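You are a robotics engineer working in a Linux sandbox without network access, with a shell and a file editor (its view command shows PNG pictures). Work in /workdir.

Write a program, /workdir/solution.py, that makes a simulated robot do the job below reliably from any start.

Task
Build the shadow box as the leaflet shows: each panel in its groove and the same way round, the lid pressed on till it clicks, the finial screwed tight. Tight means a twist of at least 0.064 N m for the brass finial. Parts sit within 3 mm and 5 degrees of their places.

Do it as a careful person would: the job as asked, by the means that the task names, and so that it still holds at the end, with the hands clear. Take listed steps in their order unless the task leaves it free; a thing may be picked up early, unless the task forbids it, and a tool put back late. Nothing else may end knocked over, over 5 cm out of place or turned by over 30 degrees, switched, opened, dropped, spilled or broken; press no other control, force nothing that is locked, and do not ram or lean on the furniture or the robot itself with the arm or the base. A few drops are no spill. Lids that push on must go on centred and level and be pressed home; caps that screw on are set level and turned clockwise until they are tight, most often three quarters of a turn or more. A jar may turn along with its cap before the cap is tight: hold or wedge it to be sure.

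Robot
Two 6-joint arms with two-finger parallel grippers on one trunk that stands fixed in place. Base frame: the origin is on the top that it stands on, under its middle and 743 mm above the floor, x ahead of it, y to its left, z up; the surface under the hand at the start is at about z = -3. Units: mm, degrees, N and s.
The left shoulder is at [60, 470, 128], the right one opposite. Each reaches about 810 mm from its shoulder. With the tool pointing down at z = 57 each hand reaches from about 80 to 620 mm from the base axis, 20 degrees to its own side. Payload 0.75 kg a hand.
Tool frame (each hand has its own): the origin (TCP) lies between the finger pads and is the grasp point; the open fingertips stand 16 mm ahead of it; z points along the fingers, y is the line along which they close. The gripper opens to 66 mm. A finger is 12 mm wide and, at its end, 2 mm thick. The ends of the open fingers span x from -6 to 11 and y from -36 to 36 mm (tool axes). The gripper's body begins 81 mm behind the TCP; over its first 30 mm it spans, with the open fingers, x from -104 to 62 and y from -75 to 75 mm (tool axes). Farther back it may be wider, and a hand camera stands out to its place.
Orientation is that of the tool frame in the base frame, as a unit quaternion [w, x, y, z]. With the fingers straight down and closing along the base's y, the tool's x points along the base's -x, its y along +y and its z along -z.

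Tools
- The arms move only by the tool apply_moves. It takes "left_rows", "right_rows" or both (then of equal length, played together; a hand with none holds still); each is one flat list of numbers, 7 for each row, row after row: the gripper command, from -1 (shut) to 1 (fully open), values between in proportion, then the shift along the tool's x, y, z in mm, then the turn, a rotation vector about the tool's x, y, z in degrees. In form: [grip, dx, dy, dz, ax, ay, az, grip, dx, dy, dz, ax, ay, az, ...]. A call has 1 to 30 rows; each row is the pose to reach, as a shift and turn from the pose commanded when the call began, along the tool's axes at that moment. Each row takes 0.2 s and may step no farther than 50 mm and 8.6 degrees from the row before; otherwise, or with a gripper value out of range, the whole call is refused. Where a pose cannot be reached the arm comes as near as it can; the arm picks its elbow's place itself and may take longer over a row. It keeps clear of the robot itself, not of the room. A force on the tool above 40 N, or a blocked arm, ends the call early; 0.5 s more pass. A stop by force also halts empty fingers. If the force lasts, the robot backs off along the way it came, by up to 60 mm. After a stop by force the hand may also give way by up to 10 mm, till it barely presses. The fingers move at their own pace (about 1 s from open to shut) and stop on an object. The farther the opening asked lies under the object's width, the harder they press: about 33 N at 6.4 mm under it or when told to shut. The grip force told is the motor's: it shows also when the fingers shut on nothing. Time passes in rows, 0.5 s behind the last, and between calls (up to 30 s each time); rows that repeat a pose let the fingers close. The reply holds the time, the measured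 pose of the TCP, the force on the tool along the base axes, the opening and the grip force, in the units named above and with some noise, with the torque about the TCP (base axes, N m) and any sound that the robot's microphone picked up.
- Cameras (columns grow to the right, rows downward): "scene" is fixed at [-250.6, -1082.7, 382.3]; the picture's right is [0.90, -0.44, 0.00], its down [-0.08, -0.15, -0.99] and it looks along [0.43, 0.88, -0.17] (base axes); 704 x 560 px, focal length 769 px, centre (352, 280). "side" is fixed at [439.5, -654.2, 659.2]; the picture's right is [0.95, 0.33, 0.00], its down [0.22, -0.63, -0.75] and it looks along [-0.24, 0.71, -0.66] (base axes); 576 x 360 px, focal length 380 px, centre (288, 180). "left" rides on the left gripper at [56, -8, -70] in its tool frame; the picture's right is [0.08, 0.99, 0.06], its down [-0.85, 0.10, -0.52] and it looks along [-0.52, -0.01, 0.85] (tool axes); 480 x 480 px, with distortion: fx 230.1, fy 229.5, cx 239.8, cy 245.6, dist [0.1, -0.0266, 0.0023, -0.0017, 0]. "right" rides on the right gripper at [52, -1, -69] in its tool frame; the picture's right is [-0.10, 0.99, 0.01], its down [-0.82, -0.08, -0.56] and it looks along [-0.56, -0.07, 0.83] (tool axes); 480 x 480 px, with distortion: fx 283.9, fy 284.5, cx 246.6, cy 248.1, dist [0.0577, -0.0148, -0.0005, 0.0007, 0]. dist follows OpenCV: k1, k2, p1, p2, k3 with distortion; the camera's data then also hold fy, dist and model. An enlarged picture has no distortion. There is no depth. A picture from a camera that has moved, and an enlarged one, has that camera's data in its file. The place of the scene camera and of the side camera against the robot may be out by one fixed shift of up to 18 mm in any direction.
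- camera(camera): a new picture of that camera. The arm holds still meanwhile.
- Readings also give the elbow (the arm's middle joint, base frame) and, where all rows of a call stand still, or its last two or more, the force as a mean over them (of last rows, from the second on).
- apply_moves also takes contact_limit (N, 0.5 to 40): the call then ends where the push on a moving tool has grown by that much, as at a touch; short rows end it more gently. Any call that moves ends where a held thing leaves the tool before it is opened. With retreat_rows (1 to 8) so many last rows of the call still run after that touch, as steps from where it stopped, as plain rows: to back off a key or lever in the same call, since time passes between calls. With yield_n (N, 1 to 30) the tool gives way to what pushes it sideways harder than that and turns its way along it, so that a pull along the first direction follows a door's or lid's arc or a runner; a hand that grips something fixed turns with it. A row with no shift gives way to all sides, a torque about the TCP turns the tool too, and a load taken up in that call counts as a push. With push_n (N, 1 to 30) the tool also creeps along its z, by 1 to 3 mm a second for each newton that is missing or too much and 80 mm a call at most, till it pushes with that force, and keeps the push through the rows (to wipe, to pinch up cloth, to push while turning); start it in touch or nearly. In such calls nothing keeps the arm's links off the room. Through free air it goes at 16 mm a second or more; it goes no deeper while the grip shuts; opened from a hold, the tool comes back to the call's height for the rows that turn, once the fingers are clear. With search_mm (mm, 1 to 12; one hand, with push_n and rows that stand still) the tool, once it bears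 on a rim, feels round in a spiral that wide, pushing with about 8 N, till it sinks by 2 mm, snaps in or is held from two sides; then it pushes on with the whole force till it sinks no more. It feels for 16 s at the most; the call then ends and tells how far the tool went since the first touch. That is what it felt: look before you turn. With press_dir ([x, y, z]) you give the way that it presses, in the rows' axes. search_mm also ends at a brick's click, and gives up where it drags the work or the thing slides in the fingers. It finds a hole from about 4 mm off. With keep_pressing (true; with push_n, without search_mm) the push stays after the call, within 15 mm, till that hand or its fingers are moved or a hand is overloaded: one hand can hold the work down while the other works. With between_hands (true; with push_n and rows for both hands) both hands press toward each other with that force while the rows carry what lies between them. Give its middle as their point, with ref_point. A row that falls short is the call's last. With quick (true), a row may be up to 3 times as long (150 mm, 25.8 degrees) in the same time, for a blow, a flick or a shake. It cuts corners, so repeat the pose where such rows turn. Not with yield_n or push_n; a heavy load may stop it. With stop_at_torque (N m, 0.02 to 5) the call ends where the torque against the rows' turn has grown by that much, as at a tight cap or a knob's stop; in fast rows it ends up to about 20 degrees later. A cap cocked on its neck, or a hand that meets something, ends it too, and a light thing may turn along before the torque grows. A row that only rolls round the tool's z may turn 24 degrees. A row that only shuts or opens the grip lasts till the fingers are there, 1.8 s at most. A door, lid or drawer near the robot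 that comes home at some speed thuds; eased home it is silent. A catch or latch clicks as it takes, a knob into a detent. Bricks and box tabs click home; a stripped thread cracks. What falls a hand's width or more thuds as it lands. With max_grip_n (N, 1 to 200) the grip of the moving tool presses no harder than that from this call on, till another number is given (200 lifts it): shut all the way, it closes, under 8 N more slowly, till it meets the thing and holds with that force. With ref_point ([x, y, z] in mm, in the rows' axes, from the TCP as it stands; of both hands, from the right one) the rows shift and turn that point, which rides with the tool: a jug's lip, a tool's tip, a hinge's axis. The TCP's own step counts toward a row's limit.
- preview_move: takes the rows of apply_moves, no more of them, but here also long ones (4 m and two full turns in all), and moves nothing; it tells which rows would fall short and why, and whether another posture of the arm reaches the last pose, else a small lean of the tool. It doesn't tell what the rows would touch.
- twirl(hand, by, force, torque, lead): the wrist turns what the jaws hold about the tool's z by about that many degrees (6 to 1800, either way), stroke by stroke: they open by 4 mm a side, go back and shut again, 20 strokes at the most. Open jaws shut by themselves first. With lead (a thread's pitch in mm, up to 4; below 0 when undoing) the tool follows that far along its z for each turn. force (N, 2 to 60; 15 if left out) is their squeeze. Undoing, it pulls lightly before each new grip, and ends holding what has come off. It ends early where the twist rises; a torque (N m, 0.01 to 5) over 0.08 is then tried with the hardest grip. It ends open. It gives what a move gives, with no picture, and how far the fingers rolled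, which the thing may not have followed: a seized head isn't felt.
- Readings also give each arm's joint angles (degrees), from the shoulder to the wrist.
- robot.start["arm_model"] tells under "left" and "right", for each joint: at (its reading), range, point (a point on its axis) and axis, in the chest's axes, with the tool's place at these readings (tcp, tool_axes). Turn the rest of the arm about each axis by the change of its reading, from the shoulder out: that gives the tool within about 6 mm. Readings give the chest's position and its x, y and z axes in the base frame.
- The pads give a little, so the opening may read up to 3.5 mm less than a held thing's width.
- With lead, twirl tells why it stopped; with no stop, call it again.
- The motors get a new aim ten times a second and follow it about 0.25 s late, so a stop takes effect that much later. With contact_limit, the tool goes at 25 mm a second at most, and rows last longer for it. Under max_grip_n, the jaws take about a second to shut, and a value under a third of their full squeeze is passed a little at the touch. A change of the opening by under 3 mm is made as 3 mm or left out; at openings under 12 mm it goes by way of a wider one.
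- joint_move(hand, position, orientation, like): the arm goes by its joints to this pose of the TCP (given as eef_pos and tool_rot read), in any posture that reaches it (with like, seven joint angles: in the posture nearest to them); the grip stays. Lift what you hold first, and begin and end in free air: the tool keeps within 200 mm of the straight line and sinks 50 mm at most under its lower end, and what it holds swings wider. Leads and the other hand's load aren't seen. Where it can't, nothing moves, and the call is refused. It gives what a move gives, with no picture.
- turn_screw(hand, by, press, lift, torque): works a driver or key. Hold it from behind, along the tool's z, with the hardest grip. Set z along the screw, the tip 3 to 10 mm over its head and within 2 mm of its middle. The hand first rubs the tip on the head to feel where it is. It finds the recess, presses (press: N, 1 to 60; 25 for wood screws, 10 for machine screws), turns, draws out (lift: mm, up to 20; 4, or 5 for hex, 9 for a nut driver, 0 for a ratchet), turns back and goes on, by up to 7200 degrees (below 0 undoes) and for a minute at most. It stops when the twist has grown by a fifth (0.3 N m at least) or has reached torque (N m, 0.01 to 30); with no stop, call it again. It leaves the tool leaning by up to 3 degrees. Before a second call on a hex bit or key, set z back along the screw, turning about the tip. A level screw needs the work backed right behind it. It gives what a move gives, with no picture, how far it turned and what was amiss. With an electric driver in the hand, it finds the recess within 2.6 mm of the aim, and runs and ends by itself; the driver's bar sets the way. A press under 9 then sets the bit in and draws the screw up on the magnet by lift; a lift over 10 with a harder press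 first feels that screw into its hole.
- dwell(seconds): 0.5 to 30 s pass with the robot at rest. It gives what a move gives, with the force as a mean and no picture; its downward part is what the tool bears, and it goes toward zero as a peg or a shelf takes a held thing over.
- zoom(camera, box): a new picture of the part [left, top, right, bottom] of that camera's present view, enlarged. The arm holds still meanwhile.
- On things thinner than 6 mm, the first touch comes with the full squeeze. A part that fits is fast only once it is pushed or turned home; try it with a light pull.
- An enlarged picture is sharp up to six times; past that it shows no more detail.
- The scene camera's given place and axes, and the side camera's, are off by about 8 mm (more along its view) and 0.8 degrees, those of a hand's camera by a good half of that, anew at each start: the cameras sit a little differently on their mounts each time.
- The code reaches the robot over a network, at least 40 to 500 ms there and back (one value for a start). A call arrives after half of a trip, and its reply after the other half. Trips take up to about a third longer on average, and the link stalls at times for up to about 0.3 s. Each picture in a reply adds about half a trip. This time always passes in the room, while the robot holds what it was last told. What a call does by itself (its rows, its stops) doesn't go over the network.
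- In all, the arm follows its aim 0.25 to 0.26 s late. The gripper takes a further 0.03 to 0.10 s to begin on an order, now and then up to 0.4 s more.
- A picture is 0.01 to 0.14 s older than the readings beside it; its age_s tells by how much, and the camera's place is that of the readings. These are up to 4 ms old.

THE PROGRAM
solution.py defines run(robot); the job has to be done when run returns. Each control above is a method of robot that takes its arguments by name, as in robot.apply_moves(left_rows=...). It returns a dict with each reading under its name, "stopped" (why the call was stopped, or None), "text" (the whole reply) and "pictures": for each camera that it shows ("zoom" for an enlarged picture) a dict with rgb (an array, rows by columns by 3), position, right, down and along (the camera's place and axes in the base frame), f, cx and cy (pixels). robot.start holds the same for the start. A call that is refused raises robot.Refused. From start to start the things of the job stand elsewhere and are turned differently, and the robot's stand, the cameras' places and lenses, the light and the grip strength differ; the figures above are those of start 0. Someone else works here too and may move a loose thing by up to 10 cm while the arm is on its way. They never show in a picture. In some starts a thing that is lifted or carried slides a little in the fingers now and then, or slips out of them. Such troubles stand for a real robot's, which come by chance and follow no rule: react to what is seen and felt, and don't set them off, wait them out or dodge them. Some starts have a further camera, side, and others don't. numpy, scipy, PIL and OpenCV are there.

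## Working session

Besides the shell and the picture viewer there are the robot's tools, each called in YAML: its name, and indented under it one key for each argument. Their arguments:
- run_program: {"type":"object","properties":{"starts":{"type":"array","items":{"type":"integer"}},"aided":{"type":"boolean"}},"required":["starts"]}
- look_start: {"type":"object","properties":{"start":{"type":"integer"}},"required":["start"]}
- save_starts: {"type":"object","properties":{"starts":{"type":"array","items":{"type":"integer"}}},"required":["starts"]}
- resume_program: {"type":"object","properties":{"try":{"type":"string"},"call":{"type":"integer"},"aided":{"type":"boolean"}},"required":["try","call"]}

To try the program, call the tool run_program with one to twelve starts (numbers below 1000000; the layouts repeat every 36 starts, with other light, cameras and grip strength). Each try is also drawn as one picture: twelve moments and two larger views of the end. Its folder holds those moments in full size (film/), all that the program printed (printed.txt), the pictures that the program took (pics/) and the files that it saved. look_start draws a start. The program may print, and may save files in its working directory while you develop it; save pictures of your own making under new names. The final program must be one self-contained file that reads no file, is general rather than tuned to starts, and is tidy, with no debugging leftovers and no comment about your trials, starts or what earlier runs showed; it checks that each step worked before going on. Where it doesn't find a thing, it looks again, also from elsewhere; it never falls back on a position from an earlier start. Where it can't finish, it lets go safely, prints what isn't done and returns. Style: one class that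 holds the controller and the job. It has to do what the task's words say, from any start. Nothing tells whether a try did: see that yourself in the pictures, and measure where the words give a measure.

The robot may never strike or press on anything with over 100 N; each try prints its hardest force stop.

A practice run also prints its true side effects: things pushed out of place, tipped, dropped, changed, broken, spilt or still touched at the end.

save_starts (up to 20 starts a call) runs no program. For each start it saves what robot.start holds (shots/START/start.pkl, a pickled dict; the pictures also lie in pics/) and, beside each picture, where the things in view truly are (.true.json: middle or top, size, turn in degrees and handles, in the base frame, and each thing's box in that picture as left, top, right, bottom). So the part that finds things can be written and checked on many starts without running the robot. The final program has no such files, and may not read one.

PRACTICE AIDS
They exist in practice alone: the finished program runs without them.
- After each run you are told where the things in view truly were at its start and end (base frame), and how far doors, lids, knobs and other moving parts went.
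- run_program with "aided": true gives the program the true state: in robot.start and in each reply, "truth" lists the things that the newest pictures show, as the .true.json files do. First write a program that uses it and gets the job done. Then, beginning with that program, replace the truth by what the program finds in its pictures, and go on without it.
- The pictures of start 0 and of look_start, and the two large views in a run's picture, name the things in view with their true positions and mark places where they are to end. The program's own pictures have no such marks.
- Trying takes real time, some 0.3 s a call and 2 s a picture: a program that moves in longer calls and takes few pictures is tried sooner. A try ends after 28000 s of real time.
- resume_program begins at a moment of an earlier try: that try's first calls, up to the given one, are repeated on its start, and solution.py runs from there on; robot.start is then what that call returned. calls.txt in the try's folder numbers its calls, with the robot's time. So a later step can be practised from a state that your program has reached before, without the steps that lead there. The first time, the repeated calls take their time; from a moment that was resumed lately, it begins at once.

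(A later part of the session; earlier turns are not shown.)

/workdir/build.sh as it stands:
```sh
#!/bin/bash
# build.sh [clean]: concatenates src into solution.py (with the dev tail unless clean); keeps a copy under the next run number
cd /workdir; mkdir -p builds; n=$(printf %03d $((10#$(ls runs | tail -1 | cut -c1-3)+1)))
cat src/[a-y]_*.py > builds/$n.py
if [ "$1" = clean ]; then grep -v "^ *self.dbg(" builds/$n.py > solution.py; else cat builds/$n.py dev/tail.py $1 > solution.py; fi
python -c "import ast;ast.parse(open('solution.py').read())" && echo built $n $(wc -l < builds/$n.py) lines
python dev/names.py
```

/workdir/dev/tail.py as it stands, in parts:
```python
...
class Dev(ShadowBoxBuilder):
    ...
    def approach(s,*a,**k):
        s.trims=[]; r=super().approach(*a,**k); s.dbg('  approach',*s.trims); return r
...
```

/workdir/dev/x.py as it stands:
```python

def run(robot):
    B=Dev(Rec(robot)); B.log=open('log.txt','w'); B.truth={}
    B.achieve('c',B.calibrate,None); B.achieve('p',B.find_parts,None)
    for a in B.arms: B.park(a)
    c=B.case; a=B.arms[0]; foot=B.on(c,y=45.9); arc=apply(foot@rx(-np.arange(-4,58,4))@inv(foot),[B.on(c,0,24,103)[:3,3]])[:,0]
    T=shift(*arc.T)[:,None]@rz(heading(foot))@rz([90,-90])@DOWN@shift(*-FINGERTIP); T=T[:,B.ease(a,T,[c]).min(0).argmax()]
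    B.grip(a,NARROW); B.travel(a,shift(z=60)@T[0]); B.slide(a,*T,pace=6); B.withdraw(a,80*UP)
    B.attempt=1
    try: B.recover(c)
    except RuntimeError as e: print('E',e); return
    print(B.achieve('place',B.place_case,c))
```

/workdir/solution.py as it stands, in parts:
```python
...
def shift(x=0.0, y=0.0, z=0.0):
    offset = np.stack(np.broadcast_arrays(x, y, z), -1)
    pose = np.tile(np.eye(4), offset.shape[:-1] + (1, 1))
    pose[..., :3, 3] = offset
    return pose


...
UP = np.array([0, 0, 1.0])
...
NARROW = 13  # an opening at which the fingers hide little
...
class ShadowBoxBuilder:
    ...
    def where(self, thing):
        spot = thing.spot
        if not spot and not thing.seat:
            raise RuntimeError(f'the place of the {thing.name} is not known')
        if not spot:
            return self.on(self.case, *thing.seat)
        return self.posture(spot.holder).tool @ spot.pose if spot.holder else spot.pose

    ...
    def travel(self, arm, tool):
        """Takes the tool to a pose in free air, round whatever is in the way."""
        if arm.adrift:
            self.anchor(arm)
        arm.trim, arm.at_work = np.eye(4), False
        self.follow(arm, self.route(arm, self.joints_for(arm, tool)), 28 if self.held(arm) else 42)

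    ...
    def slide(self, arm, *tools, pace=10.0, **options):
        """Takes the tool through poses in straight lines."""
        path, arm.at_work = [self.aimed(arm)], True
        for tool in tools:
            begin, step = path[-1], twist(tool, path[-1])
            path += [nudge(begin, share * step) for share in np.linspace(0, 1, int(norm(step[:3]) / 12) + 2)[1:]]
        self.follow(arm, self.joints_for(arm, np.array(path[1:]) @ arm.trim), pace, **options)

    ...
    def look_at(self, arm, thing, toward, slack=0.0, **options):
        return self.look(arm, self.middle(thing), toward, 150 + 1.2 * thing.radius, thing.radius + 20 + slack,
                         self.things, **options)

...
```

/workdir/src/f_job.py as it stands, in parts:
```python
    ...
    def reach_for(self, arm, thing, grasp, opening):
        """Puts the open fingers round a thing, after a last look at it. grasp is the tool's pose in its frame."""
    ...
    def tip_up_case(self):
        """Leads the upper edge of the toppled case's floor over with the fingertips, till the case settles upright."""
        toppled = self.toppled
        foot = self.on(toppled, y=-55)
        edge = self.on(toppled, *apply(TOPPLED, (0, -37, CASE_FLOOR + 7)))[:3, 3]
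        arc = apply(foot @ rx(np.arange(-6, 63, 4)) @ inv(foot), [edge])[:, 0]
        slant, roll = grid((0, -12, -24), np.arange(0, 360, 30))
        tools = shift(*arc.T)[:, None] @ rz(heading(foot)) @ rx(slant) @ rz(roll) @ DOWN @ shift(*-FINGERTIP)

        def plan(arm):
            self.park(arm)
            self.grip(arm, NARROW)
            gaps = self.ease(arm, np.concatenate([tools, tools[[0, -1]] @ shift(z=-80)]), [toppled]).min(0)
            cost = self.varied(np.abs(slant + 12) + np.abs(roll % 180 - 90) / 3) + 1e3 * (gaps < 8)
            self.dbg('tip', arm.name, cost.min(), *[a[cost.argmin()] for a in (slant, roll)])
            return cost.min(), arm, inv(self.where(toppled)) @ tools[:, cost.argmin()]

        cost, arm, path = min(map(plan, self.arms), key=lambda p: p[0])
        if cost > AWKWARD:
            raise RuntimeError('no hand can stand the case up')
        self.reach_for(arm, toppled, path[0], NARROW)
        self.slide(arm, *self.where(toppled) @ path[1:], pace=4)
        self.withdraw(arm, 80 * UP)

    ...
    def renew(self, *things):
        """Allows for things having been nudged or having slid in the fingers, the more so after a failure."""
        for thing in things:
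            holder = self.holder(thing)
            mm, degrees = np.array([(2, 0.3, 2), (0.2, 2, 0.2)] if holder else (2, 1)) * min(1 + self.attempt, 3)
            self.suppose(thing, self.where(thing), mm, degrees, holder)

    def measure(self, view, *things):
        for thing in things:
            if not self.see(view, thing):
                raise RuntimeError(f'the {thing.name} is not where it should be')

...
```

```bash
cd /workdir; cat src/e_motion.py; cat src/i_run.py
```

```text
    # ------------------------------------------------------------------------------------ keeping clear

    def room(self, points, ignore=(), arm=None):
        """How far points are from the fixtures, the things and, if one arm is named, the other."""
        bodies = [(part, np.eye(4)) for part in FIXTURES + self.walls + self.unexplored]
        gaps = distances(points, bodies + [(t.hull, self.placing(t))
                                           for t in self.known([*ignore, arm and self.held(arm)])])
        if arm:
            opposite = self.other(arm)
            for middle, radius in zip(*arm_balls(self.posture(opposite).frames, opposite.opening)):
                gaps = np.minimum(gaps, norm(points - middle, axis=-1) - radius - 10)
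        return gaps

    @staticmethod
    def holder(thing):
        return thing.spot and thing.spot.holder

    def held(self, arm):
        return next((thing for thing in self.things if self.holder(thing) is arm), None)

    def clearance(self, arm, q, ignore=(), tips=True):
        """The least gap round an arm and what it holds, for each row of joint angles."""
        frames = links(arm.shoulder, np.atleast_2d(q))
        points, radii = arm_balls(frames, arm.opening, tips)
        own = norm(points[:, :6, None] - points[:, None, 8:], axis=-1) - radii[:6, None] - radii[8:] + 25
        thing = self.held(arm)
        if thing:
            points = np.concatenate([points, apply(frames[5] @ self.placing(thing, thing.spot.pose), thing.skin)], 1)
            radii = np.pad(radii, (0, len(thing.skin)))
        gaps = np.minimum(self.room(points, ignore, arm), points[..., 2] - self.table) - radii
        return np.minimum(gaps.min(1), own.min((1, 2)))

    def ease(self, arm, tools, ignore=(), tips=True):
        """The clearance at each of a stack of tool poses; far below zero where the joints can't do it.

        The robot keeps a hand off its base by the joints' readings, so the pose that these give has to be clear too.
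        """
        hand, base = wire(finger_shape(arm.opening) + HAND_BODY[:2], 14), [(solid(HOUSING), shift(*arm.shoulder[:2]))]
        margins = np.interp(hand[:, 2], (-50, FINGERTIP[2]), (9, 0))

        def as_read(q):
            points = apply(links(arm.shoulder, q - self.unknowns[arm.errors][:6])[5], hand)
            return (distances(points, base) - margins).min(1)

        q = solve_joints(arm.shoulder, tools)
        gaps, fine = np.full(q.shape[:-1], -1e3), within_limits(q)
        if fine.any():
            gaps[fine] = np.concatenate([np.minimum(self.clearance(arm, part, ignore, tips), as_read(part))
                                         for part in np.array_split(q[fine], fine.sum() // 300 + 1)])
        return gaps

    def route(self, arm, goal):
        """Joint angles to pass on a clear way to goal. Ways grow from both ends, mostly upward, till two meet."""
        start = self.posture(arm).q
        need = min(22, *self.clearance(arm, [start, goal])) - 4

        def clear(a, b):
            return self.clearance(arm, np.linspace(a, b, int(norm((b - a) / [2, 2, 2, 3, 3, 6])) + 2)).min() >= need

        if clear(start, goal):
            return [goal]
        trees = [[start]], [[goal]]
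        for count, stride in enumerate(np.linspace(0.15, 2, 500)):
            ways, opposite = trees[count % 2], trees[1 - count % 2]
            way = ways[self.random.integers(len(ways)) * (self.random.random() < stride / 2)]
            via = way[-1] + min(stride * self.random.uniform(0.3, 1), 1) * (RAISED - way[-1]) * [0, 1, 1, 1, 1, 0]
            via = np.clip(via + stride * self.random.normal(size=6) * [10, 6, 6, 10, 10, 10], JOINT_LOW, JOINT_HIGH)
            if clear(way[-1], via):
                ways.append(way + [via])
                for rest in opposite[:1] + opposite[1:][-2:]:
                    if clear(via, rest[-1]):
                        return (rest + [via] + way[::-1] if count % 2 else way + [via] + rest[::-1])[1:]
        raise RuntimeError(f'the {arm.name} arm has no clear way')

    # ------------------------------------------------------------------------------------ moving

    def call(self, control, *arms, **arguments):
        """Runs a control that moves arms, and raises if it was stopped or fell short."""
        self.readings, self.at_rest = control(**arguments), False
        lines = self.readings['text'].splitlines()
        self.clicks += sum(line.startswith('heard') and ('snap' in line or 'click' in line) for line in lines)
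        trouble = self.readings['stopped'] or next((line for line in lines if 'out of reach' in line), None)
        if trouble:
            for arm in arms:
                self.take_over(arm)
            raise RuntimeError(trouble)

    @staticmethod
    def rows(arm, poses):
        steps = inv(arm.command) @ poses
        rows = np.c_[np.full(len(steps), arm.opening / 33 - 1), steps[:, :3, 3],
                     Rotation.from_matrix(steps[:, :3, :3]).as_rotvec(degrees=True)]
        return {arm.name + '_rows': rows.ravel().tolist()}

    def send(self, arm, poses, **options):
        for batch in np.split(poses, range(20, len(poses), 20)):
            self.call(self.robot.apply_moves, arm, **self.rows(arm, batch), **options)
            arm.command = batch[-1]

    def order(self, arm, q):
        """The joint command that brings an arm to true joint angles, given its sag and friction."""
        torques = weight_torques(links(arm.shoulder, q))
        return q - self.joint_errors(arm, torques) + SAG * torques + FRICTION * arm.way

    def aim_at(self, arm, q):
        """Notes an arm's next aim and which way each joint turns for it, and gives the joint command."""
        arm.way, arm.aim = np.clip(arm.way + (q - arm.aim) / 0.2, -1, 1), q
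        return self.order(arm, q)

    def take_over(self, arm):
        """Goes on from wherever a control that moves by itself has left the arm."""
        arm.aim, arm.trim, arm.adrift = self.posture(arm).q, np.eye(4), True
        arm.command = links(arm.shoulder, self.order(arm, arm.aim))[5]

    def anchor(self, arm):
        """Makes the robot's commanded pose the one that is kept here. For free air."""
        quaternion = np.roll(Rotation.from_matrix(arm.command[:3, :3]).as_quat(), 1)
        self.call(self.robot.joint_move, arm, hand=arm.name, position=arm.command[:3, 3].tolist(),
                  orientation=quaternion.tolist(), like=self.readings[arm.name + '_joint angles'])
        arm.adrift = False

    def grip(self, arm, opening):
        """Opens or shuts the fingers, and gives the opening that they reach."""
        if opening != arm.opening:
            arm.opening = opening
            self.send(arm, np.array([arm.command] * 3))
        return self.readings[arm.name + '_opening']

    def follow(self, arm, path, pace=40.0, **options):
        """Passes through true joint angles, at pace mm a row."""
        poses = [arm.command]
        for q in path:
            begin, order = solve_joints(arm.shoulder, poses[-1]), self.aim_at(arm, q)
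            for count in itertools.count(2):
                leg = links(arm.shoulder, np.linspace(begin, order, count))[5]
                steps = inv(leg[:-1]) @ leg[1:]
                if norm(steps[:, :3, 3], axis=1).max() < pace and Rotation.from_matrix(
                        steps[:, :3, :3]).magnitude().max() < np.radians(min(8, pace / 3)):
                    break
            poses += list(leg[1:])
        self.send(arm, np.array(poses[1:] + poses[-1:]), **options)

    def joints_for(self, arm, tools):
        q = solve_joints(arm.shoulder, tools)
        if not within_limits(q, LEEWAY).all():
            raise RuntimeError(f'out of reach for the {arm.name} arm')
        return q

    def travel(self, arm, tool):
        """Takes the tool to a pose in free air, round whatever is in the way."""
        if arm.adrift:
            self.anchor(arm)
        arm.trim, arm.at_work = np.eye(4), False
        self.follow(arm, self.route(arm, self.joints_for(arm, tool)), 28 if self.held(arm) else 42)

    def park(self, arm):
        if norm(twist(arm.home, self.posture(arm).tool) * np.repeat([1, 200], 3)) > 30:
            self.travel(arm, arm.home)
            arm.adrift = True

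    def aimed(self, arm):
        """The pose that the tool was last sent to."""
        return links(arm.shoulder, arm.aim)[5] @ inv(arm.trim)

    def slide(self, arm, *tools, pace=10.0, **options):
        """Takes the tool through poses in straight lines."""
        path, arm.at_work = [self.aimed(arm)], True
        for tool in tools:
            begin, step = path[-1], twist(tool, path[-1])
            path += [nudge(begin, share * step) for share in np.linspace(0, 1, int(norm(step[:3]) / 12) + 2)[1:]]
        self.follow(arm, self.joints_for(arm, np.array(path[1:]) @ arm.trim), pace, **options)

    def slide_both(self, *steps):
        """Moves both hands in time, each through its own stack of up to 30 motions in the base frame."""
        paths = [self.joints_for(arm, motions @ self.aimed(arm) @ arm.trim) for arm, motions in zip(self.arms, steps)]
        rows = {}
        for arm, path in zip(self.arms, paths):
            poses = links(arm.shoulder, np.array([self.aim_at(arm, q) for q in path]))[5]
            rows.update(self.rows(arm, poses))
            arm.command = poses[-1]
        self.call(self.robot.apply_moves, *self.arms, **rows)

    @staticmethod
    def trim(arm, step, ahead):
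        """Corrects the coming moves by step (shift along and turn about the tool's axes) at a point ahead of the TCP.

        The sideways part is left to the wrist, since the larger joints stick in small moves.
        """
        step = np.clip(step, -6, 6)
        x, y = np.degrees(step[:2] / (HAND + ahead))
        arm.trim = arm.trim @ shift(z=step[2] - HAND) @ ry(x) @ rx(-y) @ rz(step[3]) @ shift(z=HAND)

    def miss(self, arm, tool, ahead):
        """The shift along and the turn about the tool's axes that a point ahead of the TCP lacks."""
        error = shift(z=-ahead) @ inv(self.posture(arm).tool) @ tool @ shift(z=ahead)
        return np.r_[error[:3, 3], heading(error)]

    def approach(self, arm, tools, ahead=0.0):
        """Halts at each of some poses to correct the aim."""
        for count, tool in enumerate(tools):
            self.slide(arm, tool, pace=6)
            if self.readings[arm.name + '_wrist_force'][2] > 27:
                raise RuntimeError(f'the {arm.name} hand has met something')
            self.trim(arm, self.miss(arm, tool, ahead) * (0.4 if count else 0.8), ahead)

    def hover(self, arm, tool, ahead, within):
        """Comes down to a pose again and again, correcting the aim, till the miss is within some bounds."""
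        for count in range(8):
            self.slide(arm, tool @ shift(z=-12), tool, pace=4)
            miss = self.miss(arm, tool, ahead)
            if (np.abs(miss) < np.multiply(within, 1 + count / 8)).all():
                break
            self.trim(arm, miss * (0.5 if count else 0.8), ahead)

    def bear_down(self, arm, force):
        """Has the joints push the tool straight down on what it touches, with about that force (N)."""
        before = self.posture(arm)
        per_newton = 1e-3 * SAG * swing(*joint_axes(before.frames), before.tool[:3, 3])[2]
        for _ in range(8):
            lack = force - self.readings[arm.name + '_wrist_force'][2]
            if lack < 1 or self.posture(arm).tool[2, 3] < before.tool[2, 3] - 7:
                break
            self.follow(arm, [arm.aim + min(lack + 1, 8) * per_newton], 3)

    def relax(self, arm):
        """Takes the load off all joints but the tool's roll."""
        arm.aim, arm.way[:5], arm.trim = np.r_[self.posture(arm).q[:5], arm.aim[5]], 0, np.eye(4)
        self.follow(arm, [arm.aim], 4)

    def roll(self, arm, degrees, pace=18, **options):
        """Turns the tool about its axis, and gives the twist that then reads against a clockwise turn."""
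        self.follow(arm, [arm.aim + np.r_[0, 0, 0, 0, 0, degrees]], pace, **options)
        return self.readings[arm.name + '_wrist_torque'][2]

    # ------------------------------------------------------------------------------------ looking

    def snap(self, arm, target=None, radius=0.0):
        """A view from a hand's camera: all of it, or enlarged round a target."""
        if not self.at_rest:
            self.readings, self.at_rest = self.robot.dwell(seconds=0.5), True
        lens = self.robot.start['pictures'][arm.name]
        width = len(lens['rgb'])
        middle, half = np.full(2, width / 2), width / 2
        if target is not None:
            local = apply(inv(self.posture(arm).camera), target)
            slopes = local[:2] / max(local[2], 1)
            half = np.clip(lens['f'] * radius / norm(local) * (1 + slopes @ slopes), 40, half)
            slopes *= 1 + lens.get('dist', [0])[0] * slopes @ slopes
            middle = np.clip(slopes * lens['f'] + (lens['cx'], lens['cy']), half, width - half)
        reply = self.robot.zoom(camera=arm.name, box=np.r_[middle - half, middle + half].astype(int).tolist())
        view = self.make_view(arm, reply['pictures']['zoom'])
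        return view if arm.tone is None else self.balance(view)

    def look(self, arm, target, toward, distance, radius=1e3, past=(), fresh=False):
        """Takes a hand's camera to about a distance from a target, in about a direction, and gives its view.

        The things in past may lie in the line of sight. With fresh, postures unlike earlier ones are preferred.
        """
        count, uniform = 5000, self.random.uniform
        toward = unit(np.asarray(toward, float))
        lines = unit(toward + self.random.normal(size=(count, 3)) * uniform(0, 0.7, (count, 1)))
        far, aside = uniform(0.85, 1.35, count), uniform(-14, 14, count)
        tools = (shift(*target) @ rz(np.degrees(np.arctan2(lines[:, 1], lines[:, 0]))) @ ry(angle(lines, UP))
                 @ shift(z=far * distance) @ DOWN @ rz(uniform(0, 360, count)) @ rx(-21) @ ry(aside) @ inv(arm.mount))
        q = solve_joints(arm.shoulder, tools)
        cost = angle(lines, toward) + 40 * np.abs(far - 1) + 0.2 * np.abs(aside)
        if fresh:
            earlier = np.array([s.read[arm.name] for s in self.sightings if s.arm is arm] + [self.posture(arm).q])
            cost -= 0.5 * norm((q[:, None] - earlier) * [1, 1, 1, 1, 1, 0.6], axis=2).min(1)
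        else:
            cost += 0.03 * norm(q - self.posture(arm).q, axis=1) + 12 * (tools @ arm.mount)[:, 2, 1]
        order = np.argsort(cost)
        order = order[within_limits(q[order]) & (arm.side * q[order, 0] < 55)]  # the arm keeps to the table's side
        for batch in np.array_split(order, len(order) // 150 + 1) if len(order) else ():
            sight = target + lines[batch, None] * np.linspace(40, distance * 0.8, 7)[:, None]
            hidden = np.maximum(20 - self.room(sight, past, arm).min(1), 0)
            fine = self.clearance(arm, q[batch]) > 25
            if fine.any():
                self.travel(arm, tools[batch[fine][(cost[batch] + hidden)[fine].argmin()]])
                if 'leant' not in self.readings['text']:
                    return self.snap(arm, target, radius)
                self.park(arm)
        raise RuntimeError(f'the {arm.name} arm has nowhere to look from')

    def look_at(self, arm, thing, toward, slack=0.0, **options):
        return self.look(arm, self.middle(thing), toward, 150 + 1.2 * thing.radius, thing.radius + 20 + slack,
                         self.things, **options)

    def nearest_arm(self, point):
        """The arm on that side of the table, unless it holds something."""
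        arm = self.arms[int(point[1] < 0)]
        return self.other(arm) if self.held(arm) else arm

    # ------------------------------------------------------------------------------------ all of it

    def clear_hands(self, keep=()):
        """Takes both hands out of the work and parks them. They put down what they hold, but for the things to keep."""
        for arm in self.arms:
            thing, opening = self.held(arm), self.readings[arm.name + '_opening']
            if arm.at_work:
                self.relax(arm)
            if arm.opening == 0 and (not thing or thing.seat or opening < EMPTY):
                self.let_go(arm, min(opening + NARROW, 66), 0)
            for _ in range(6):
                if arm.at_work and self.clearance(arm, self.posture(arm).q)[0] < 15:
                    self.withdraw(arm, 25 * (UP if self.held(arm) else -self.aimed(arm)[:3, 2]))
        for arm in sorted(self.arms, key=lambda a: bool(self.held(a))):
            thing = self.held(arm)
            if thing and not any(thing is other for other in keep):
                self.set_down(arm, self.bed_for(thing) if thing.name in PANELS else thing.taken.pose)
            self.park(arm)

    def recover(self, thing):
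        """After a failure, clears the hands and finds the case and the thing at hand again."""
        self.clear_hands([*self.panels, self.lid])
        if not thing:
            return
        for part in self.things:
            if part.seat:
                part.spot = None
        if self.case.spot:
            self.renew(self.case)
        arm = self.nearest_arm(self.random.normal(size=2))
        if not (self.case.spot and self.see(self.look_at(arm, self.case, (0, 0.8 * arm.side, 1), 20), self.case)):
            self.find_case_again()
        if thing is self.case or thing.seat or self.holder(thing):
            pass
        elif thing.name in PANELS:
            self.find_again(thing)
        else:
            self.find(thing)
        for arm in self.arms:
            self.park(arm)

    def achieve(self, task, step, thing):
        """Runs a step till it works, a few times at most. Tells whether it did."""
        for self.attempt in range(10):
            try:
                if self.attempt:
                    self.recover(thing)
                step()
                return True
            except (RuntimeError, np.linalg.LinAlgError, self.robot.Refused) as trouble:
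                print(f'{task}: {trouble}')
        return False

    def run(self):
        steps = [('find the case', self.calibrate, None), ('find the parts', self.find_parts, None),
                 ('bring the case within reach', self.place_case, self.case),
                 *[(f'fit the {panel.name}', partial(self.fit_panel, panel), panel) for panel in self.panels],
                 ('press the lid on', self.fit_lid, self.lid), ('check the lid', self.check_lid, self.lid),
                 ('set the finial on', self.fit_finial, self.finial),
                 ('screw the finial tight', self.screw_finial, self.finial)]
        while steps and self.achieve(*steps[0]):
            steps.pop(0)
        self.achieve('clear the hands', self.clear_hands, None)
        print('Not done: ' + ', '.join(step[0] for step in steps) if steps else 'The shadow box is built.')


def run(robot):
    ShadowBoxBuilder(robot).run()
```

```bash
cd /workdir; cat src/d_estimate.py
```

```text
# ---------------------------------------------------------------------------------------- the job


class ShadowBoxBuilder:
    """The controller and the job. A step that fails raises RuntimeError and is tried again."""

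    # Unknown in each arm: six joint offsets, the give of two wrist joints, the twist of the camera's mount.
    ARM_SPREAD = np.r_[1.2, 0.7, 0.7, 2.5, 2.0, 2.5, 0.25, 0.25, 4.0, 4.0, 7.0, [0.008] * 3]
    ARM_USUAL = np.zeros(14)
    # The kit's scale and the table's height come first.
    SPREAD = np.r_[0.05, 6.0, ARM_SPREAD, ARM_SPREAD]
    USUAL = np.r_[1.0, -3.0, ARM_USUAL, ARM_USUAL]

    def __init__(self, robot):
        self.robot, self.readings = robot, robot.start
        self.random = np.random.default_rng(0)
        self.at_rest, self.clicks, self.attempt = False, 0, 0
        self.twists = [0.05]  # what the wrist reads while the finial runs freely
        self.tried = []  # tool poses at which the finial has been reached for
        self.arms = []
        for index, (name, side) in enumerate(SIDES.items()):
            arm = Record(name=name, side=side, shoulder=np.array([60.3, 470 * side, 128.1]), opening=66.0, tone=None,
                         errors=slice(2 + 14 * index, 16 + 14 * index), way=np.zeros(6), trim=np.eye(4),
                         home=shift(252, 288 * side, 332) @ DOWN, adrift=True, at_work=False)
            picture = robot.start['pictures'][name]
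            camera = shift(*picture['position'])
            axes = np.c_[picture['right'], picture['down'], picture['along']]
            camera[:3, :3] = Rotation.from_matrix(axes).as_matrix()
            arm.command = self.read_tool(arm)
            arm.mount = inv(arm.command) @ camera
            arm.aim = solve_joints(arm.shoulder, arm.command)
            self.arms.append(arm)
        self.case = self.new_thing('case', case_shape(), rough=4, flat=True, mistakable=[rz(180)])
        on_its_back = [solid(apply(TOPPLED, part.corners), WOOD) for part in self.case.solids]
        self.toppled = self.new_thing('toppled case', on_its_back, rough=4, flat=True, mistakable=[rz(180)])
        self.leaflet = self.new_thing('leaflet', leaflet_shape(), flat=True, scaled=False, least=0.55)
        self.leaflet.middle *= 0.3  # its lower part is what the cameras mostly see
        self.boards = [self.new_thing(name + ' board', [solid(box(both(95), both(105), (0, 16)), OAK)], flat=True,
                                      mistakable=[rz(90), shift(y=20), shift(y=-20)], least=0.55)
                       for name in SIDES]
        self.panels = [self.new_thing(name, shape, bounds=PANELS['sky panel'][0].corners, least=0.5)
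                       for name, shape in PANELS.items()]
        for panel, groove in zip(self.panels, GROOVES):
            panel.groove = groove
        self.pane = self.panels[-1]
        self.lid = self.new_thing('lid', lid_shape())
        self.finial = self.new_thing('finial', finial_shape())
        self.things = [self.case, self.toppled, self.leaflet, *self.boards, *self.panels, self.lid, self.finial]
        self.forget()

    def forget(self):
        """Begins all estimates anew."""
        self.unknowns, self.covariance = self.USUAL.copy(), np.diag(self.SPREAD ** 2)
        self.spots, self.sightings, self.survey = [], [], []
        self.unexplored = [solid(box((-100, 700), both(450), (0, 115)))]
        self.walls = [solid(box((410, 700), both(450), (0, 270))), wall(shift(520) @ rz(-90))]
        for thing in self.things:
            thing.spot = None

    @staticmethod
    def new_thing(name, solids, rough=None, bounds=None, flat=False, scaled=True, mistakable=(), least=0.58):
        """Its first few solids (rough) make its outline. A flat thing stands level on the table.

        It can be mistaken for itself in some other poses, and counts as seen when a least share of its edges shows.
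        Its spot is the estimate of its pose. It may wait in a board's slot; once it is built in, it has a seat in the
        case's frame.
        """
        corners = np.vstack([part.corners for part in solids]) if bounds is None else bounds
        low, high = corners.min(0), corners.max(0)
        hull = solid(corners[ConvexHull(corners).vertices], solids[0].paint)
        return Record(name=name, solids=solids, rough=solids[:rough], hull=hull, middle=(low + high) / 2,
                      skin=wire([hull], 25), radius=norm(high - low) / 2,
                      flat=flat, scaled=scaled, mistakable=mistakable, least=least, spot=None, seat=None,
                      slot=None, taken=None, last=[])

    # ------------------------------------------------------------------------------------ estimates

    @property
    def scale(self):
        return self.unknowns[0]

    @property
    def table(self):
        return self.unknowns[1]

    def other(self, arm):
        return self.arms[arm is self.arms[0]]

    def read_tool(self, arm):
        pose = shift(*self.readings[arm.name + '_eef_pos'])
        pose[:3, :3] = Rotation.from_quat(np.roll(self.readings[arm.name + '_tool_rot'], -1)).as_matrix()
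        return pose

    def read_joints(self):
        return {arm.name: solve_joints(arm.shoulder, self.read_tool(arm)) for arm in self.arms}

    def joint_errors(self, arm, torques):
        errors = self.unknowns[arm.errors]
        return errors[:6] + np.r_[0, 0, 0, errors[6:8], 0] * torques

    def posture(self, arm, read=None):
        """Where an arm truly is at some joint readings, by default the present ones."""
        q = (read or self.read_joints())[arm.name]
        torques = weight_torques(links(arm.shoulder, q))
        q = q + self.joint_errors(arm, torques)
        frames = links(arm.shoulder, q)
        return Record(q=q, frames=frames, torques=torques, tool=frames[5],
                      camera=frames[5] @ arm.mount @ nudge(np.eye(4), self.unknowns[arm.errors][8:]))

    def size(self, thing):
        return self.scale if thing.scaled else 1.0

    def where(self, thing):
        spot = thing.spot
        if not spot and not thing.seat:
            raise RuntimeError(f'the place of the {thing.name} is not known')
        if not spot:
            return self.on(self.case, *thing.seat)
        return self.posture(spot.holder).tool @ spot.pose if spot.holder else spot.pose

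    def known(self, but=()):
        """The things whose places are known."""
        return [t for t in self.things
                if (t.spot or t.seat and self.case.spot) and not any(t is other for other in but)]

    def placing(self, thing, pose=None):
        """Takes a thing's nominal coordinates to the base frame."""
        return (self.where(thing) if pose is None else pose) * np.r_[[self.size(thing)] * 3, 1]

    def middle(self, thing):
        return apply(self.placing(thing), thing.middle)

    def suppose(self, thing, pose, mm, degrees, holder=None):
        """Begins a new estimate of a thing's pose. In a hand, its spreads lie along the tool's axes."""
        spread = np.r_[np.ones(3) * mm, np.radians(np.ones(3) * degrees)]
        level = thing.flat and not holder
        if level:
            pose = shift(*pose[:2, 3], self.table) @ rz(heading(pose))
            spread[2:5] = 0.1, 0.001, 0.001
        if holder:
            pose = inv(self.posture(holder).tool) @ pose
        thing.spot = Record(pose=pose, supposed=pose, spread=spread, holder=holder, level=level,
                            scaled=thing.scaled, index=None)

    def unsee(self, thing):
        """Keeps a thing's pose, but takes its sightings out of the estimate."""
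        self.sightings = [sighting for sighting in self.sightings if sighting.spot is not thing.spot]
        self.suppose(thing, self.where(thing), 5, 2)
        self.adjust()

    def lose(self, thing):
        """Gives up a thing's estimate, and notes where to look for it first."""
        if thing.spot:
            thing.last, thing.spot = [np.r_[self.middle(thing)[:2], 30]] * 2, None

    def expectation(self, arm, read, spot):
        """A spot's pose, the camera's pose, and how the one moves against the other with the unknowns."""
        watching = self.posture(arm, read)
        postures, parent = [(arm, watching, -1)], np.eye(4)
        if spot.holder:
            postures.append((spot.holder, self.posture(spot.holder, read), 1))
            parent = postures[1][1].tool
        pose, eye, axes = parent @ spot.pose, watching.camera[:3, 3], watching.camera[:3, :3]
        jacobian = np.zeros((6, len(self.unknowns) + 6))
        for limb, posture, sign in postures:
            turns = sign * np.radians(swing(*joint_axes(posture.frames), pose[:3, 3]))
            jacobian[:, limb.errors][:, :8] += np.c_[turns, (turns * posture.torques)[:, 3:5]]
        jacobian[:3, arm.errors][:, 8:11] = -axes
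        jacobian[:, arm.errors][:, 11:] = -swing(axes.T, eye, pose[:3, 3])
        jacobian[:3, 0] = spot.scaled * (eye - pose[:3, 3]) / self.scale
        jacobian[:3, -6:-3] = jacobian[3:, -3:] = parent[:3, :3]
        return pose, watching.camera, jacobian

    def uncertainty(self, spot):
        """The covariance of the unknowns and of one spot."""
        count = len(self.unknowns)
        if spot.index is None:
            return block_diag(self.covariance[:count, :count], np.diag(spot.spread ** 2))
        index = np.r_[:count, spot.index]
        return self.covariance[np.ix_(index, index)]

    def adjust(self, rounds=2):
        """Least squares over all sightings, for the unknowns and the poses of all spots."""
        count = len(self.unknowns)
        for _ in range(rounds):
            weights = np.concatenate([self.SPREAD] + [spot.spread for spot in self.spots]) ** -2.0
            normal = np.diag(weights)
            pull = weights * np.concatenate([self.USUAL - self.unknowns]
                                            + [twist(s.supposed, s.pose) for s in self.spots])
            for spot in self.spots:
                if spot.level:
                    z = spot.index.start + 2
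                    pull[z] = weights[z] * (self.table - spot.pose[2, 3])
                    pull[1] -= pull[z]
                    normal[1, 1] += weights[z]
                    normal[1, z] = normal[z, 1] = -weights[z]
            for sighting in self.sightings:
                pose, camera, jacobian = self.expectation(sighting.arm, sighting.read, sighting.spot)
                index, seen = np.r_[:count, sighting.spot.index], sighting.seen.copy()
                seen[:3, 3] *= self.scale if sighting.spot.scaled else 1
                miss = twist(camera @ seen, pose) + sighting.rest
                sighting.misfit = miss @ sighting.weight @ miss
                weight = sighting.weight / (1 + sighting.settled * sighting.misfit / 30)
                sighting.settled = True
                normal[np.ix_(index, index)] += jacobian.T @ weight @ jacobian
                pull[index] += jacobian.T @ weight @ miss
            self.covariance = inv(normal)
            step = self.covariance @ pull
            self.unknowns += step[:count]
            for spot in self.spots:
                spot.pose = nudge(spot.pose, step[spot.index])

    # ------------------------------------------------------------------------------------ seeing

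    def make_view(self, arm, picture):
        return Record(arm=arm, read=self.read_joints(), pose=self.posture(arm).camera, f=picture['f'],
                      centre=np.array([picture['cx'], picture['cy']]) - 0.5, features=colour_features(picture['rgb']),
                      white=colour_features(np.full((1, 1, 3), 255)).max(),
                      openings={name: round(self.readings[name + '_opening']) for name in SIDES})

    @staticmethod
    def balance(view):
        """Takes the table's colour out of a view, at the view's own exposure."""
        view.features -= view.arm.tone
        sample = view.features[::6, ::6].reshape(-1, 3)
        grey = sample[(norm(sample[:, 1:], axis=1) < 0.06) & (sample[:, 0] > -0.7), 0]
        exposure = np.median(np.r_[grey, np.zeros(100)])
        view.features[..., 0] -= exposure
        view.white -= view.arm.tone[0] + exposure
        return view

    def placed(self, view):
        """A view, with its camera's pose by the present estimate."""
        view.pose = self.posture(view.arm, view.read).camera
        return view

    def screens(self, view, thing):
        """All that might hide a thing in a view."""
        hands = [(finger_shape(view.openings[arm.name]) + HAND_BODY * (arm is not view.arm),
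                  self.posture(arm, view.read).tool) for arm in self.arms]
        return hands + [(t.rough, self.placing(t)) for t in self.known([thing])]

    def fit(self, view, thing, turned=np.eye(4), tries=8):
        """The best fit of a thing in a view, within what is known of its pose."""
        expected, view.pose, jacobian = self.expectation(view.arm, view.read, thing.spot)
        covariance = jacobian @ self.uncertainty(thing.spot) @ jacobian.T + np.diag([0.3] * 3 + [2e-5] * 3)
        expected, others, size = expected @ turned, self.screens(view, thing), self.size(thing)
        distance = norm(apply(expected, thing.middle) - view.pose[:3, 3])
        doubt = np.sqrt(np.linalg.eigvalsh(view.pose[:3, :2].T @ covariance[:3, :3] @ view.pose[:3, :2])[-1]) / distance
        coarse = shrink(view, int(np.clip(view.f * min(doubt / 3, thing.radius / distance / 50), 1, 4)))
        maps, fits = paint_maps(coarse, thing.rough), []

        def refined(start):
            fit = fit_edges(view, thing.solids, size, start, expected, covariance, others, (4, 3, 2, 1.5, 1, 1))
            fit.support -= twist(fit.pose, expected) @ np.linalg.solve(covariance, twist(fit.pose, expected))
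            return fit

        for attempt in range(tries):
            pose = nudge(expected, (attempt > 1) * self.random.multivariate_normal(np.zeros(6), covariance))
            if attempt:
                pixel = project(coarse, apply(pose, thing.middle))[0]
                step = best_shift(coarse, maps, thing.rough, self.placing(thing, pose),
                                  int(np.clip(3 * doubt * coarse.f, 2, 100)), others)[1]
                axis = np.cross(*unit(sight_lines(coarse, np.array([pixel, pixel + step]))))
                pose = nudge(view.pose, np.r_[0, 0, 0, axis]) @ inv(view.pose) @ pose
            if doubt * view.f > 6:
                pose = fit_edges(coarse, thing.rough, size, pose, expected, covariance, others,
                                 (9, 7, 6, 5, 4, 3, 2)).pose
            fits.append(refined(pose))
            # An outline easily comes to rest on the inner edge of a pale rim, and so too far away.
            if 0.4 < fits[-1].share < 0.8 and thing is self.case:
                line = view.pose[:3, 3] - apply(fits[-1].pose, thing.middle)
                fits += [refined(shift(*share * line) @ fits[-1].pose) for share in (0.03, 0.06)]
            best = max(fits, key=lambda fit: fit.support)
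            if best.share > 0.8 or not best.count:
                break
        return best

    def see(self, view, thing):
        """Fits a thing in a view and, if enough of its edges are there, takes that into the estimate."""
        fit = self.fit(view, thing)
        if fit.share < thing.least:
            return False
        if thing.spot.index is None:
            thing.spot.index = slice(len(self.covariance), len(self.covariance) + 6)
            self.spots.append(thing.spot)
        seen = inv(view.pose) @ fit.pose
        seen[:3, 3] /= self.size(thing)
        line = fit.pose[:3, 3] - view.pose[:3, 3]
        slack = np.c_[np.diag([0.15] * 3 + [0.15 / thing.radius] * 3), np.r_[line * 0.15 / thing.radius, 0, 0, 0],
                      0.0008 * swing(np.eye(3), 0, line)]
        self.sightings.append(Record(arm=view.arm, read=view.read, spot=thing.spot, seen=seen, rest=fit.rest,
                                     weight=inv(2 * fit.scatter + slack @ slack.T), settled=False))
        self.adjust()
        return True

    def candidates(self, thing, views, attitudes, allowed):
        """The likeliest poses at which a thing's colours show in some views, wherever allowed(point) holds."""
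        voted, mapped = [], []
        for view in map(self.placed, views):
            coarse = shrink(view, max(1, round(view.f * thing.radius / view.pose[2, 3] / 70)))
            maps = paint_maps(coarse, thing.rough)
            mapped.append((coarse, maps))
            pixels = np.c_[tuple(grid(*[np.arange(16, len(coarse.features), 32)] * 2))]
            pixels = pixels[ndimage.maximum_filter(maps[thing.rough[0].paint], 32)[tuple(pixels.T[::-1])] > 0.5]
            for attitude, pixel in itertools.product(shift(z=self.table) @ attitudes, pixels):
                pose = self.drop_onto(coarse, pixel, thing, attitude)
                if allowed(pose[:3, 3]):
                    vote, step = best_shift(coarse, maps, thing.rough, self.placing(thing, pose), 20)
                    voted.append((vote, self.drop_onto(coarse, pixel + step, thing, attitude)))
        poses, lever = [], np.repeat([1, thing.radius], 3)
        for _, pose in sorted(voted, key=lambda entry: -entry[0]):
            if len(poses) < 60 and all(norm(twist(pose, old) * lever) > 4 + 0.1 * thing.radius for old in poses):
                poses.append(pose)
        votes = [[best_shift(*entry, thing.rough, self.placing(thing, pose), 6)[0] for entry in mapped]
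                 for pose in poses]
        best = np.argsort([-sum(row) for row in votes])[:int(6 + 400 / thing.radius)]
        return [(poses[i], views[np.argmax(votes[i])]) for i in best]

    def locate(self, thing, views, candidates, credible):
        """Seeks a thing in some views, beginning from candidates (a pose and a view). Tells whether it was found."""
        scored = []
        for pose, view in candidates:
            self.suppose(thing, pose, 4 + 0.07 * thing.radius, (5, 5, 6 + 150 / thing.radius))
            fit = self.fit(view, thing, tries=4)
            self.suppose(thing, fit.pose, 3, 2)
            if fit.share > 0.45 and all(norm(twist(fit.pose, old) * np.repeat([1, 50], 3)) > 3 for _, old in scored):
                for change in np.eye(4), *thing.mistakable:
                    fits = [self.fit(v, thing, change, 3) for v in views]
                    scored.append((credible(fit.pose, fits) * sum(f.support for f in fits), fit.pose @ change))
        support, pose = max(scored + [(0, None)], key=lambda entry: entry[0])
        if support > 40 + 0.4 * thing.radius:
            self.suppose(thing, pose, 3, 3)
            best, *others = sorted(views, key=lambda v: -self.fit(v, thing, tries=2).support)
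            if self.see(best, thing):
                thing.spot.spread[:2] *= 10
                self.adjust()
                for view in others:
                    self.see(view, thing)
                return True
        thing.spot = None
        return False

    def drop_onto(self, view, pixel, thing, attitude):
        """A pose, slid level till the thing's middle shows at a pixel."""
        middle, eye = apply(self.placing(thing, attitude), thing.middle), view.pose[:3, 3]
        line = sight_lines(view, pixel[None])[0]
        return shift(*(eye + line * (middle[2] - eye[2]) / min(line[2], -1e-3) - middle)[:2]) @ attitude

    def sort_panels(self, views):
        """Tells which slot each panel stands in. views has some for each board."""
        panels, scores = self.panels, {}
        for panel in panels:
            self.lose(panel)
        for number, (board, seen_in) in enumerate(zip(self.boards, views)):
            for y, panel, yaw in itertools.product(set(np.ravel(SLOT_ROWS)), panels, (0, 180)):
                self.suppose_in_slot(panel, (board, y, yaw), 0.3, 0.2)
                scores[number, y, panel.name, yaw] = sum(self.fit(view, panel, tries=1).support for view in seen_in)
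                panel.spot = None
        choices = []
        for rows in itertools.product(SLOT_ROWS, repeat=2):
            slots = [(number, y) for number, row in enumerate(rows) for y in row]
            table = np.array([[[scores[(*slot, p.name, yaw)] for yaw in (0, 180)] for slot in slots] for p in panels])
            pairs = list(zip(*linear_sum_assignment(-table.max(2))))
            choices.append((sum(table[pair].max() for pair in pairs),
                            [(self.boards[slots[j][0]], slots[j][1], 180 * table[i, j].argmax()) for i, j in pairs]))
        for panel, slot in zip(panels, max(choices, key=lambda choice: choice[0])[1]):
            self.suppose_in_slot(panel, slot)

    def suppose_in_slot(self, panel, slot, mm=1.5, degrees=1.0):
        board, y, yaw = panel.slot = slot
        self.suppose(panel, self.on(board, 0, y, PANEL_TOP_IN_SLOT) @ rz(yaw), mm, degrees)

    def on(self, thing, x=0.0, y=0.0, z=0.0):
        """A thing's frame, shifted by nominal lengths."""
        return self.where(thing) @ shift(x * self.scale, y * self.scale, z * self.scale)
```

```bash
cd /workdir; cp builds/clean_091.py solution.py; python - <<'E'
p='src/f_job.py'; s=open(p).read()
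a="""        self.reach_for(arm, toppled, path[0], NARROW)
        self.slide(arm, *self.where(toppled) @ path[1:], pace=4)
"""
b="""        self.renew(toppled)
        self.measure(self.look_at(arm, toppled, UP - 0.3 * foot[:3, 1], 10), toppled)
        first, *rest = self.where(toppled) @ path
        self.travel(arm, first @ shift(z=-80))
        self.approach(arm, first @ shift(z=[-30, -18, -8, 0]), 10)
        self.slide(arm, *rest, pace=4)
"""
assert a in s
open(p,'w').write(s.replace(a,b))
E
./build.sh dev/x.py; cat dev/tail.py | head -120
```

```text
built 093 2276 lines


# ======== dev tail
import pickle, time, os, sys, traceback
np.set_printoptions(suppress=True,precision=1,linewidth=220)
cv2.setNumThreads(1)
class Rec:
    def __init__(s,r): s.r=r; s.start=r.start; s.Refused=r.Refused; s.f=open('rec.pkl','wb'); pickle.dump(r.start,s.f); s.n=0; s.last=r.start
    def __getattr__(s,name):
        def f(**kw):
            try: out=getattr(s.r,name)(**kw)
            except s.Refused as e: pickle.dump((name,kw,str(e)),s.f); raise
            s.n+=1; o=dict(out); o['pictures']={k:{**p,'rgb':cv2.imencode('.png',p['rgb'])[1]} for k,p in (out.get('pictures') or {}).items()}
            pickle.dump((name,kw,o),s.f); s.f.flush(); s.last=out; return out
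        return f
class Dev(ShadowBoxBuilder):
    nv=0; draw_all=False; out='.'
    def dbg(s,*a):
        print(f"[{s.robot.n} t{s.readings['t']:.0f}]",*[np.array2string(x.ravel()) if isinstance(x,np.ndarray) else f'{x:.2f}' if isinstance(x,float) else x for x in a],file=s.log,flush=True)
        if a[0]=='mark': s.save()
    def save(s):
        pickle.dump(({k:v for k,v in s.__dict__.items() if k not in('robot','log','survey','lastfit','out')},None,s.robot.start),open(f'{s.out}/state{s.robot.n}.pkl','wb'))
    def make_view(s,arm,p):
        v=super().make_view(arm,p); v.rgb=p['rgb']; s.nv+=1; v.id=s.robot.n
        for t in s.robot.last.get('truth') or []: s.truth[t['name']]=t
        return v
    def fit(s,*a,**k):
        s.lastfit=super().fit(*a,**k); return s.lastfit
    def overlay(s,v,t,pose,tag=''):
        im=v.rgb[:,:,::-1].copy(); P=s.placing(t,pose); c=visible_edges(v,t.solids,P,s.screens(v,t),6)
        for p,bd in zip(project(v,apply(P,c.points))[0],c.border): cv2.circle(im,tuple((p*8).astype(int).tolist()),7,(255,0,255) if bd else (255,0,0),-1,cv2.LINE_AA,3)
        cv2.imwrite(f'{s.out}/o{v.id:03d}_{t.name.split()[0]}{tag}.jpg',im)
    def see(s,v,t):
        before=s.expectation(v.arm,v.read,t.spot)[0]; ok=super().see(v,t); f=s.lastfit
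        s.dbg('  see' if ok else '  MISS',v.id,v.arm.name[0],t.name,f.share,f.count,twist(s.expectation(v.arm,v.read,t.spot)[0],before)*[1,1,1,57,57,57],*(['misfit',s.sightings[-1].misfit] if ok else []))
        if s.draw_all or not ok: s.overlay(v,t,f.pose,'' if ok else '_x')
        if f.share>.5:
            u=np.random.default_rng(1).integers(0,480,(3000,2)); d,p,_=cast(v,u*1.,[(t.solids,s.placing(t,f.pose))]); k=(p>=0)&(d<cast(v,u*1.,s.screens(v,t))[0])
            pickle.dump((t.name,v.id,f.share,p[k][:40],v.features[u[k,1],u[k,0]][:40]),open(s.out+'/col.pkl','ab'))
        if t.spot.holder and 'pane' in t.name:
            X,Z=np.meshgrid(np.arange(-75,75,.25),np.arange(5,-105,-.25)); u=project(v,apply(s.placing(t,f.pose),np.stack([X,0*X,Z],-1)))[0]
            cv2.imwrite(f'{s.out}/r{v.id:03d}_{t.name.split()[0]}.jpg',cv2.remap(v.rgb[:,:,::-1],u.astype(np.float32),None,cv2.INTER_CUBIC))
        return ok
    def miss(s,*a):
        m=super().miss(*a); s.trims.append(m); return m
    trims=[]
    def approach(s,*a,**k):
        s.trims=[]; r=super().approach(*a,**k); s.dbg('  approach',*s.trims); return r
    def hover(s,*a,**k):
        s.trims=[]; r=super().hover(*a,**k); s.dbg('  hover',*s.trims); return r
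    def call(s,control,*arm,**kw):
        try: super().call(control,*arm,**kw)
        finally:
            x=[l for l in s.readings.get('text','').split('\n') if l and not l.startswith(('t:','head','left_','right_','chest','left joints','right joints','stops so'))]
            if x: s.dbg('  TEXT',x)
    def grip(s,arm,o):
        r=super().grip(arm,o)
        if o==0: s.dbg('  grip',r)
        return r
    def locate_panel(s,p,V):
        ok=super().locate_panel(p,V); t=s.truth.get(p.name,{})
        s.dbg('located',*([s.middle(p),lean(s.where(p))] if ok else [ok]),'true',t.get('centre'),t.get('tilt')); return ok
def traced(name):
    f=getattr(ShadowBoxBuilder,name)
    def g(s,*a,**k):
        s.dbg('>',name,*[x.name for x in a if hasattr(x,'name')],'cpu',int(time.process_time()),'scale',f'{s.scale:.4f}')
        if name in ('place_case','fit_panel','fit_lid','fit_finial','recover'): s.save()
        try: return f(s,*a,**k)
        except RuntimeError as e: s.dbg('FAIL',name,str(e)); raise
    setattr(Dev,name,g)
for n in 'calibrate find_parts check_lid check_finial clear_hands find find_panels find_again pick place_case fit_panel fit_lid fit_finial stand_finial screw_finial recover drag hoist examine hand_over take_panel'.split():
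    if hasattr(ShadowBoxBuilder,n): traced(n)
def run(robot):
    B=Dev(Rec(robot)); B.log=open('log.txt','w'); B.truth={}
    try: B.run()
    except RuntimeError as e: print('ERR',e)
    finally: B.dbg('END cpu',int(time.process_time()))
def resumed(robot,path):
    D,_,st=pickle.load(open(path,'rb')); R=Rec(robot); R.start=st; B=Dev(R); B.__dict__.update(D); B.log=open('log.txt','w'); B.at_rest=False
    if path.split('runs/')[1][:3]<'060':
        for a in B.arms: e=B.unknowns[a.errors]; e[8:11]=e[8:11]@a.mount[:3,:3]; e[11:]=e[11:]@a.mount[:3,:3]
        B.adjust()
    for a in B.arms: a.home=shift(252,288*a.side,332)@DOWN
    R.n=int(path.split('state')[-1][:-4]); return B
def tr(s,*names):
    r=s.robot.camera(camera='scene')
    for t in r.get('truth') or []:
        if any(n in t['name'] for n in names): print('   TRUE',t['name'],t['centre'],t['yaw'],t['tilt'],t['foot_top_z'])
def st(s,arm,tag):
    print(tag,s.robot.n,'tip',apply(s.posture(arm).tool,(4.4,0,15)),'F',s.readings[arm.name+'_wrist_force'],'open',s.readings[arm.name+'_opening'])
def auto(robot,*paths):
    import glob
    def d(f):
        r=pickle.load(open(f,'rb'))[0]['readings']; return sum(norm(np.subtract(r[k],robot.start[k])) for k in ('left_eef_pos','right_eef_pos'))+abs(r['t']-robot.start['t'])/10
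    F=sum([glob.glob('/workdir/runs/'+p+'.pkl') for p in paths],[]); f=min(F,key=d); print(f,round(d(f),1)); return resumed(robot,f)
```

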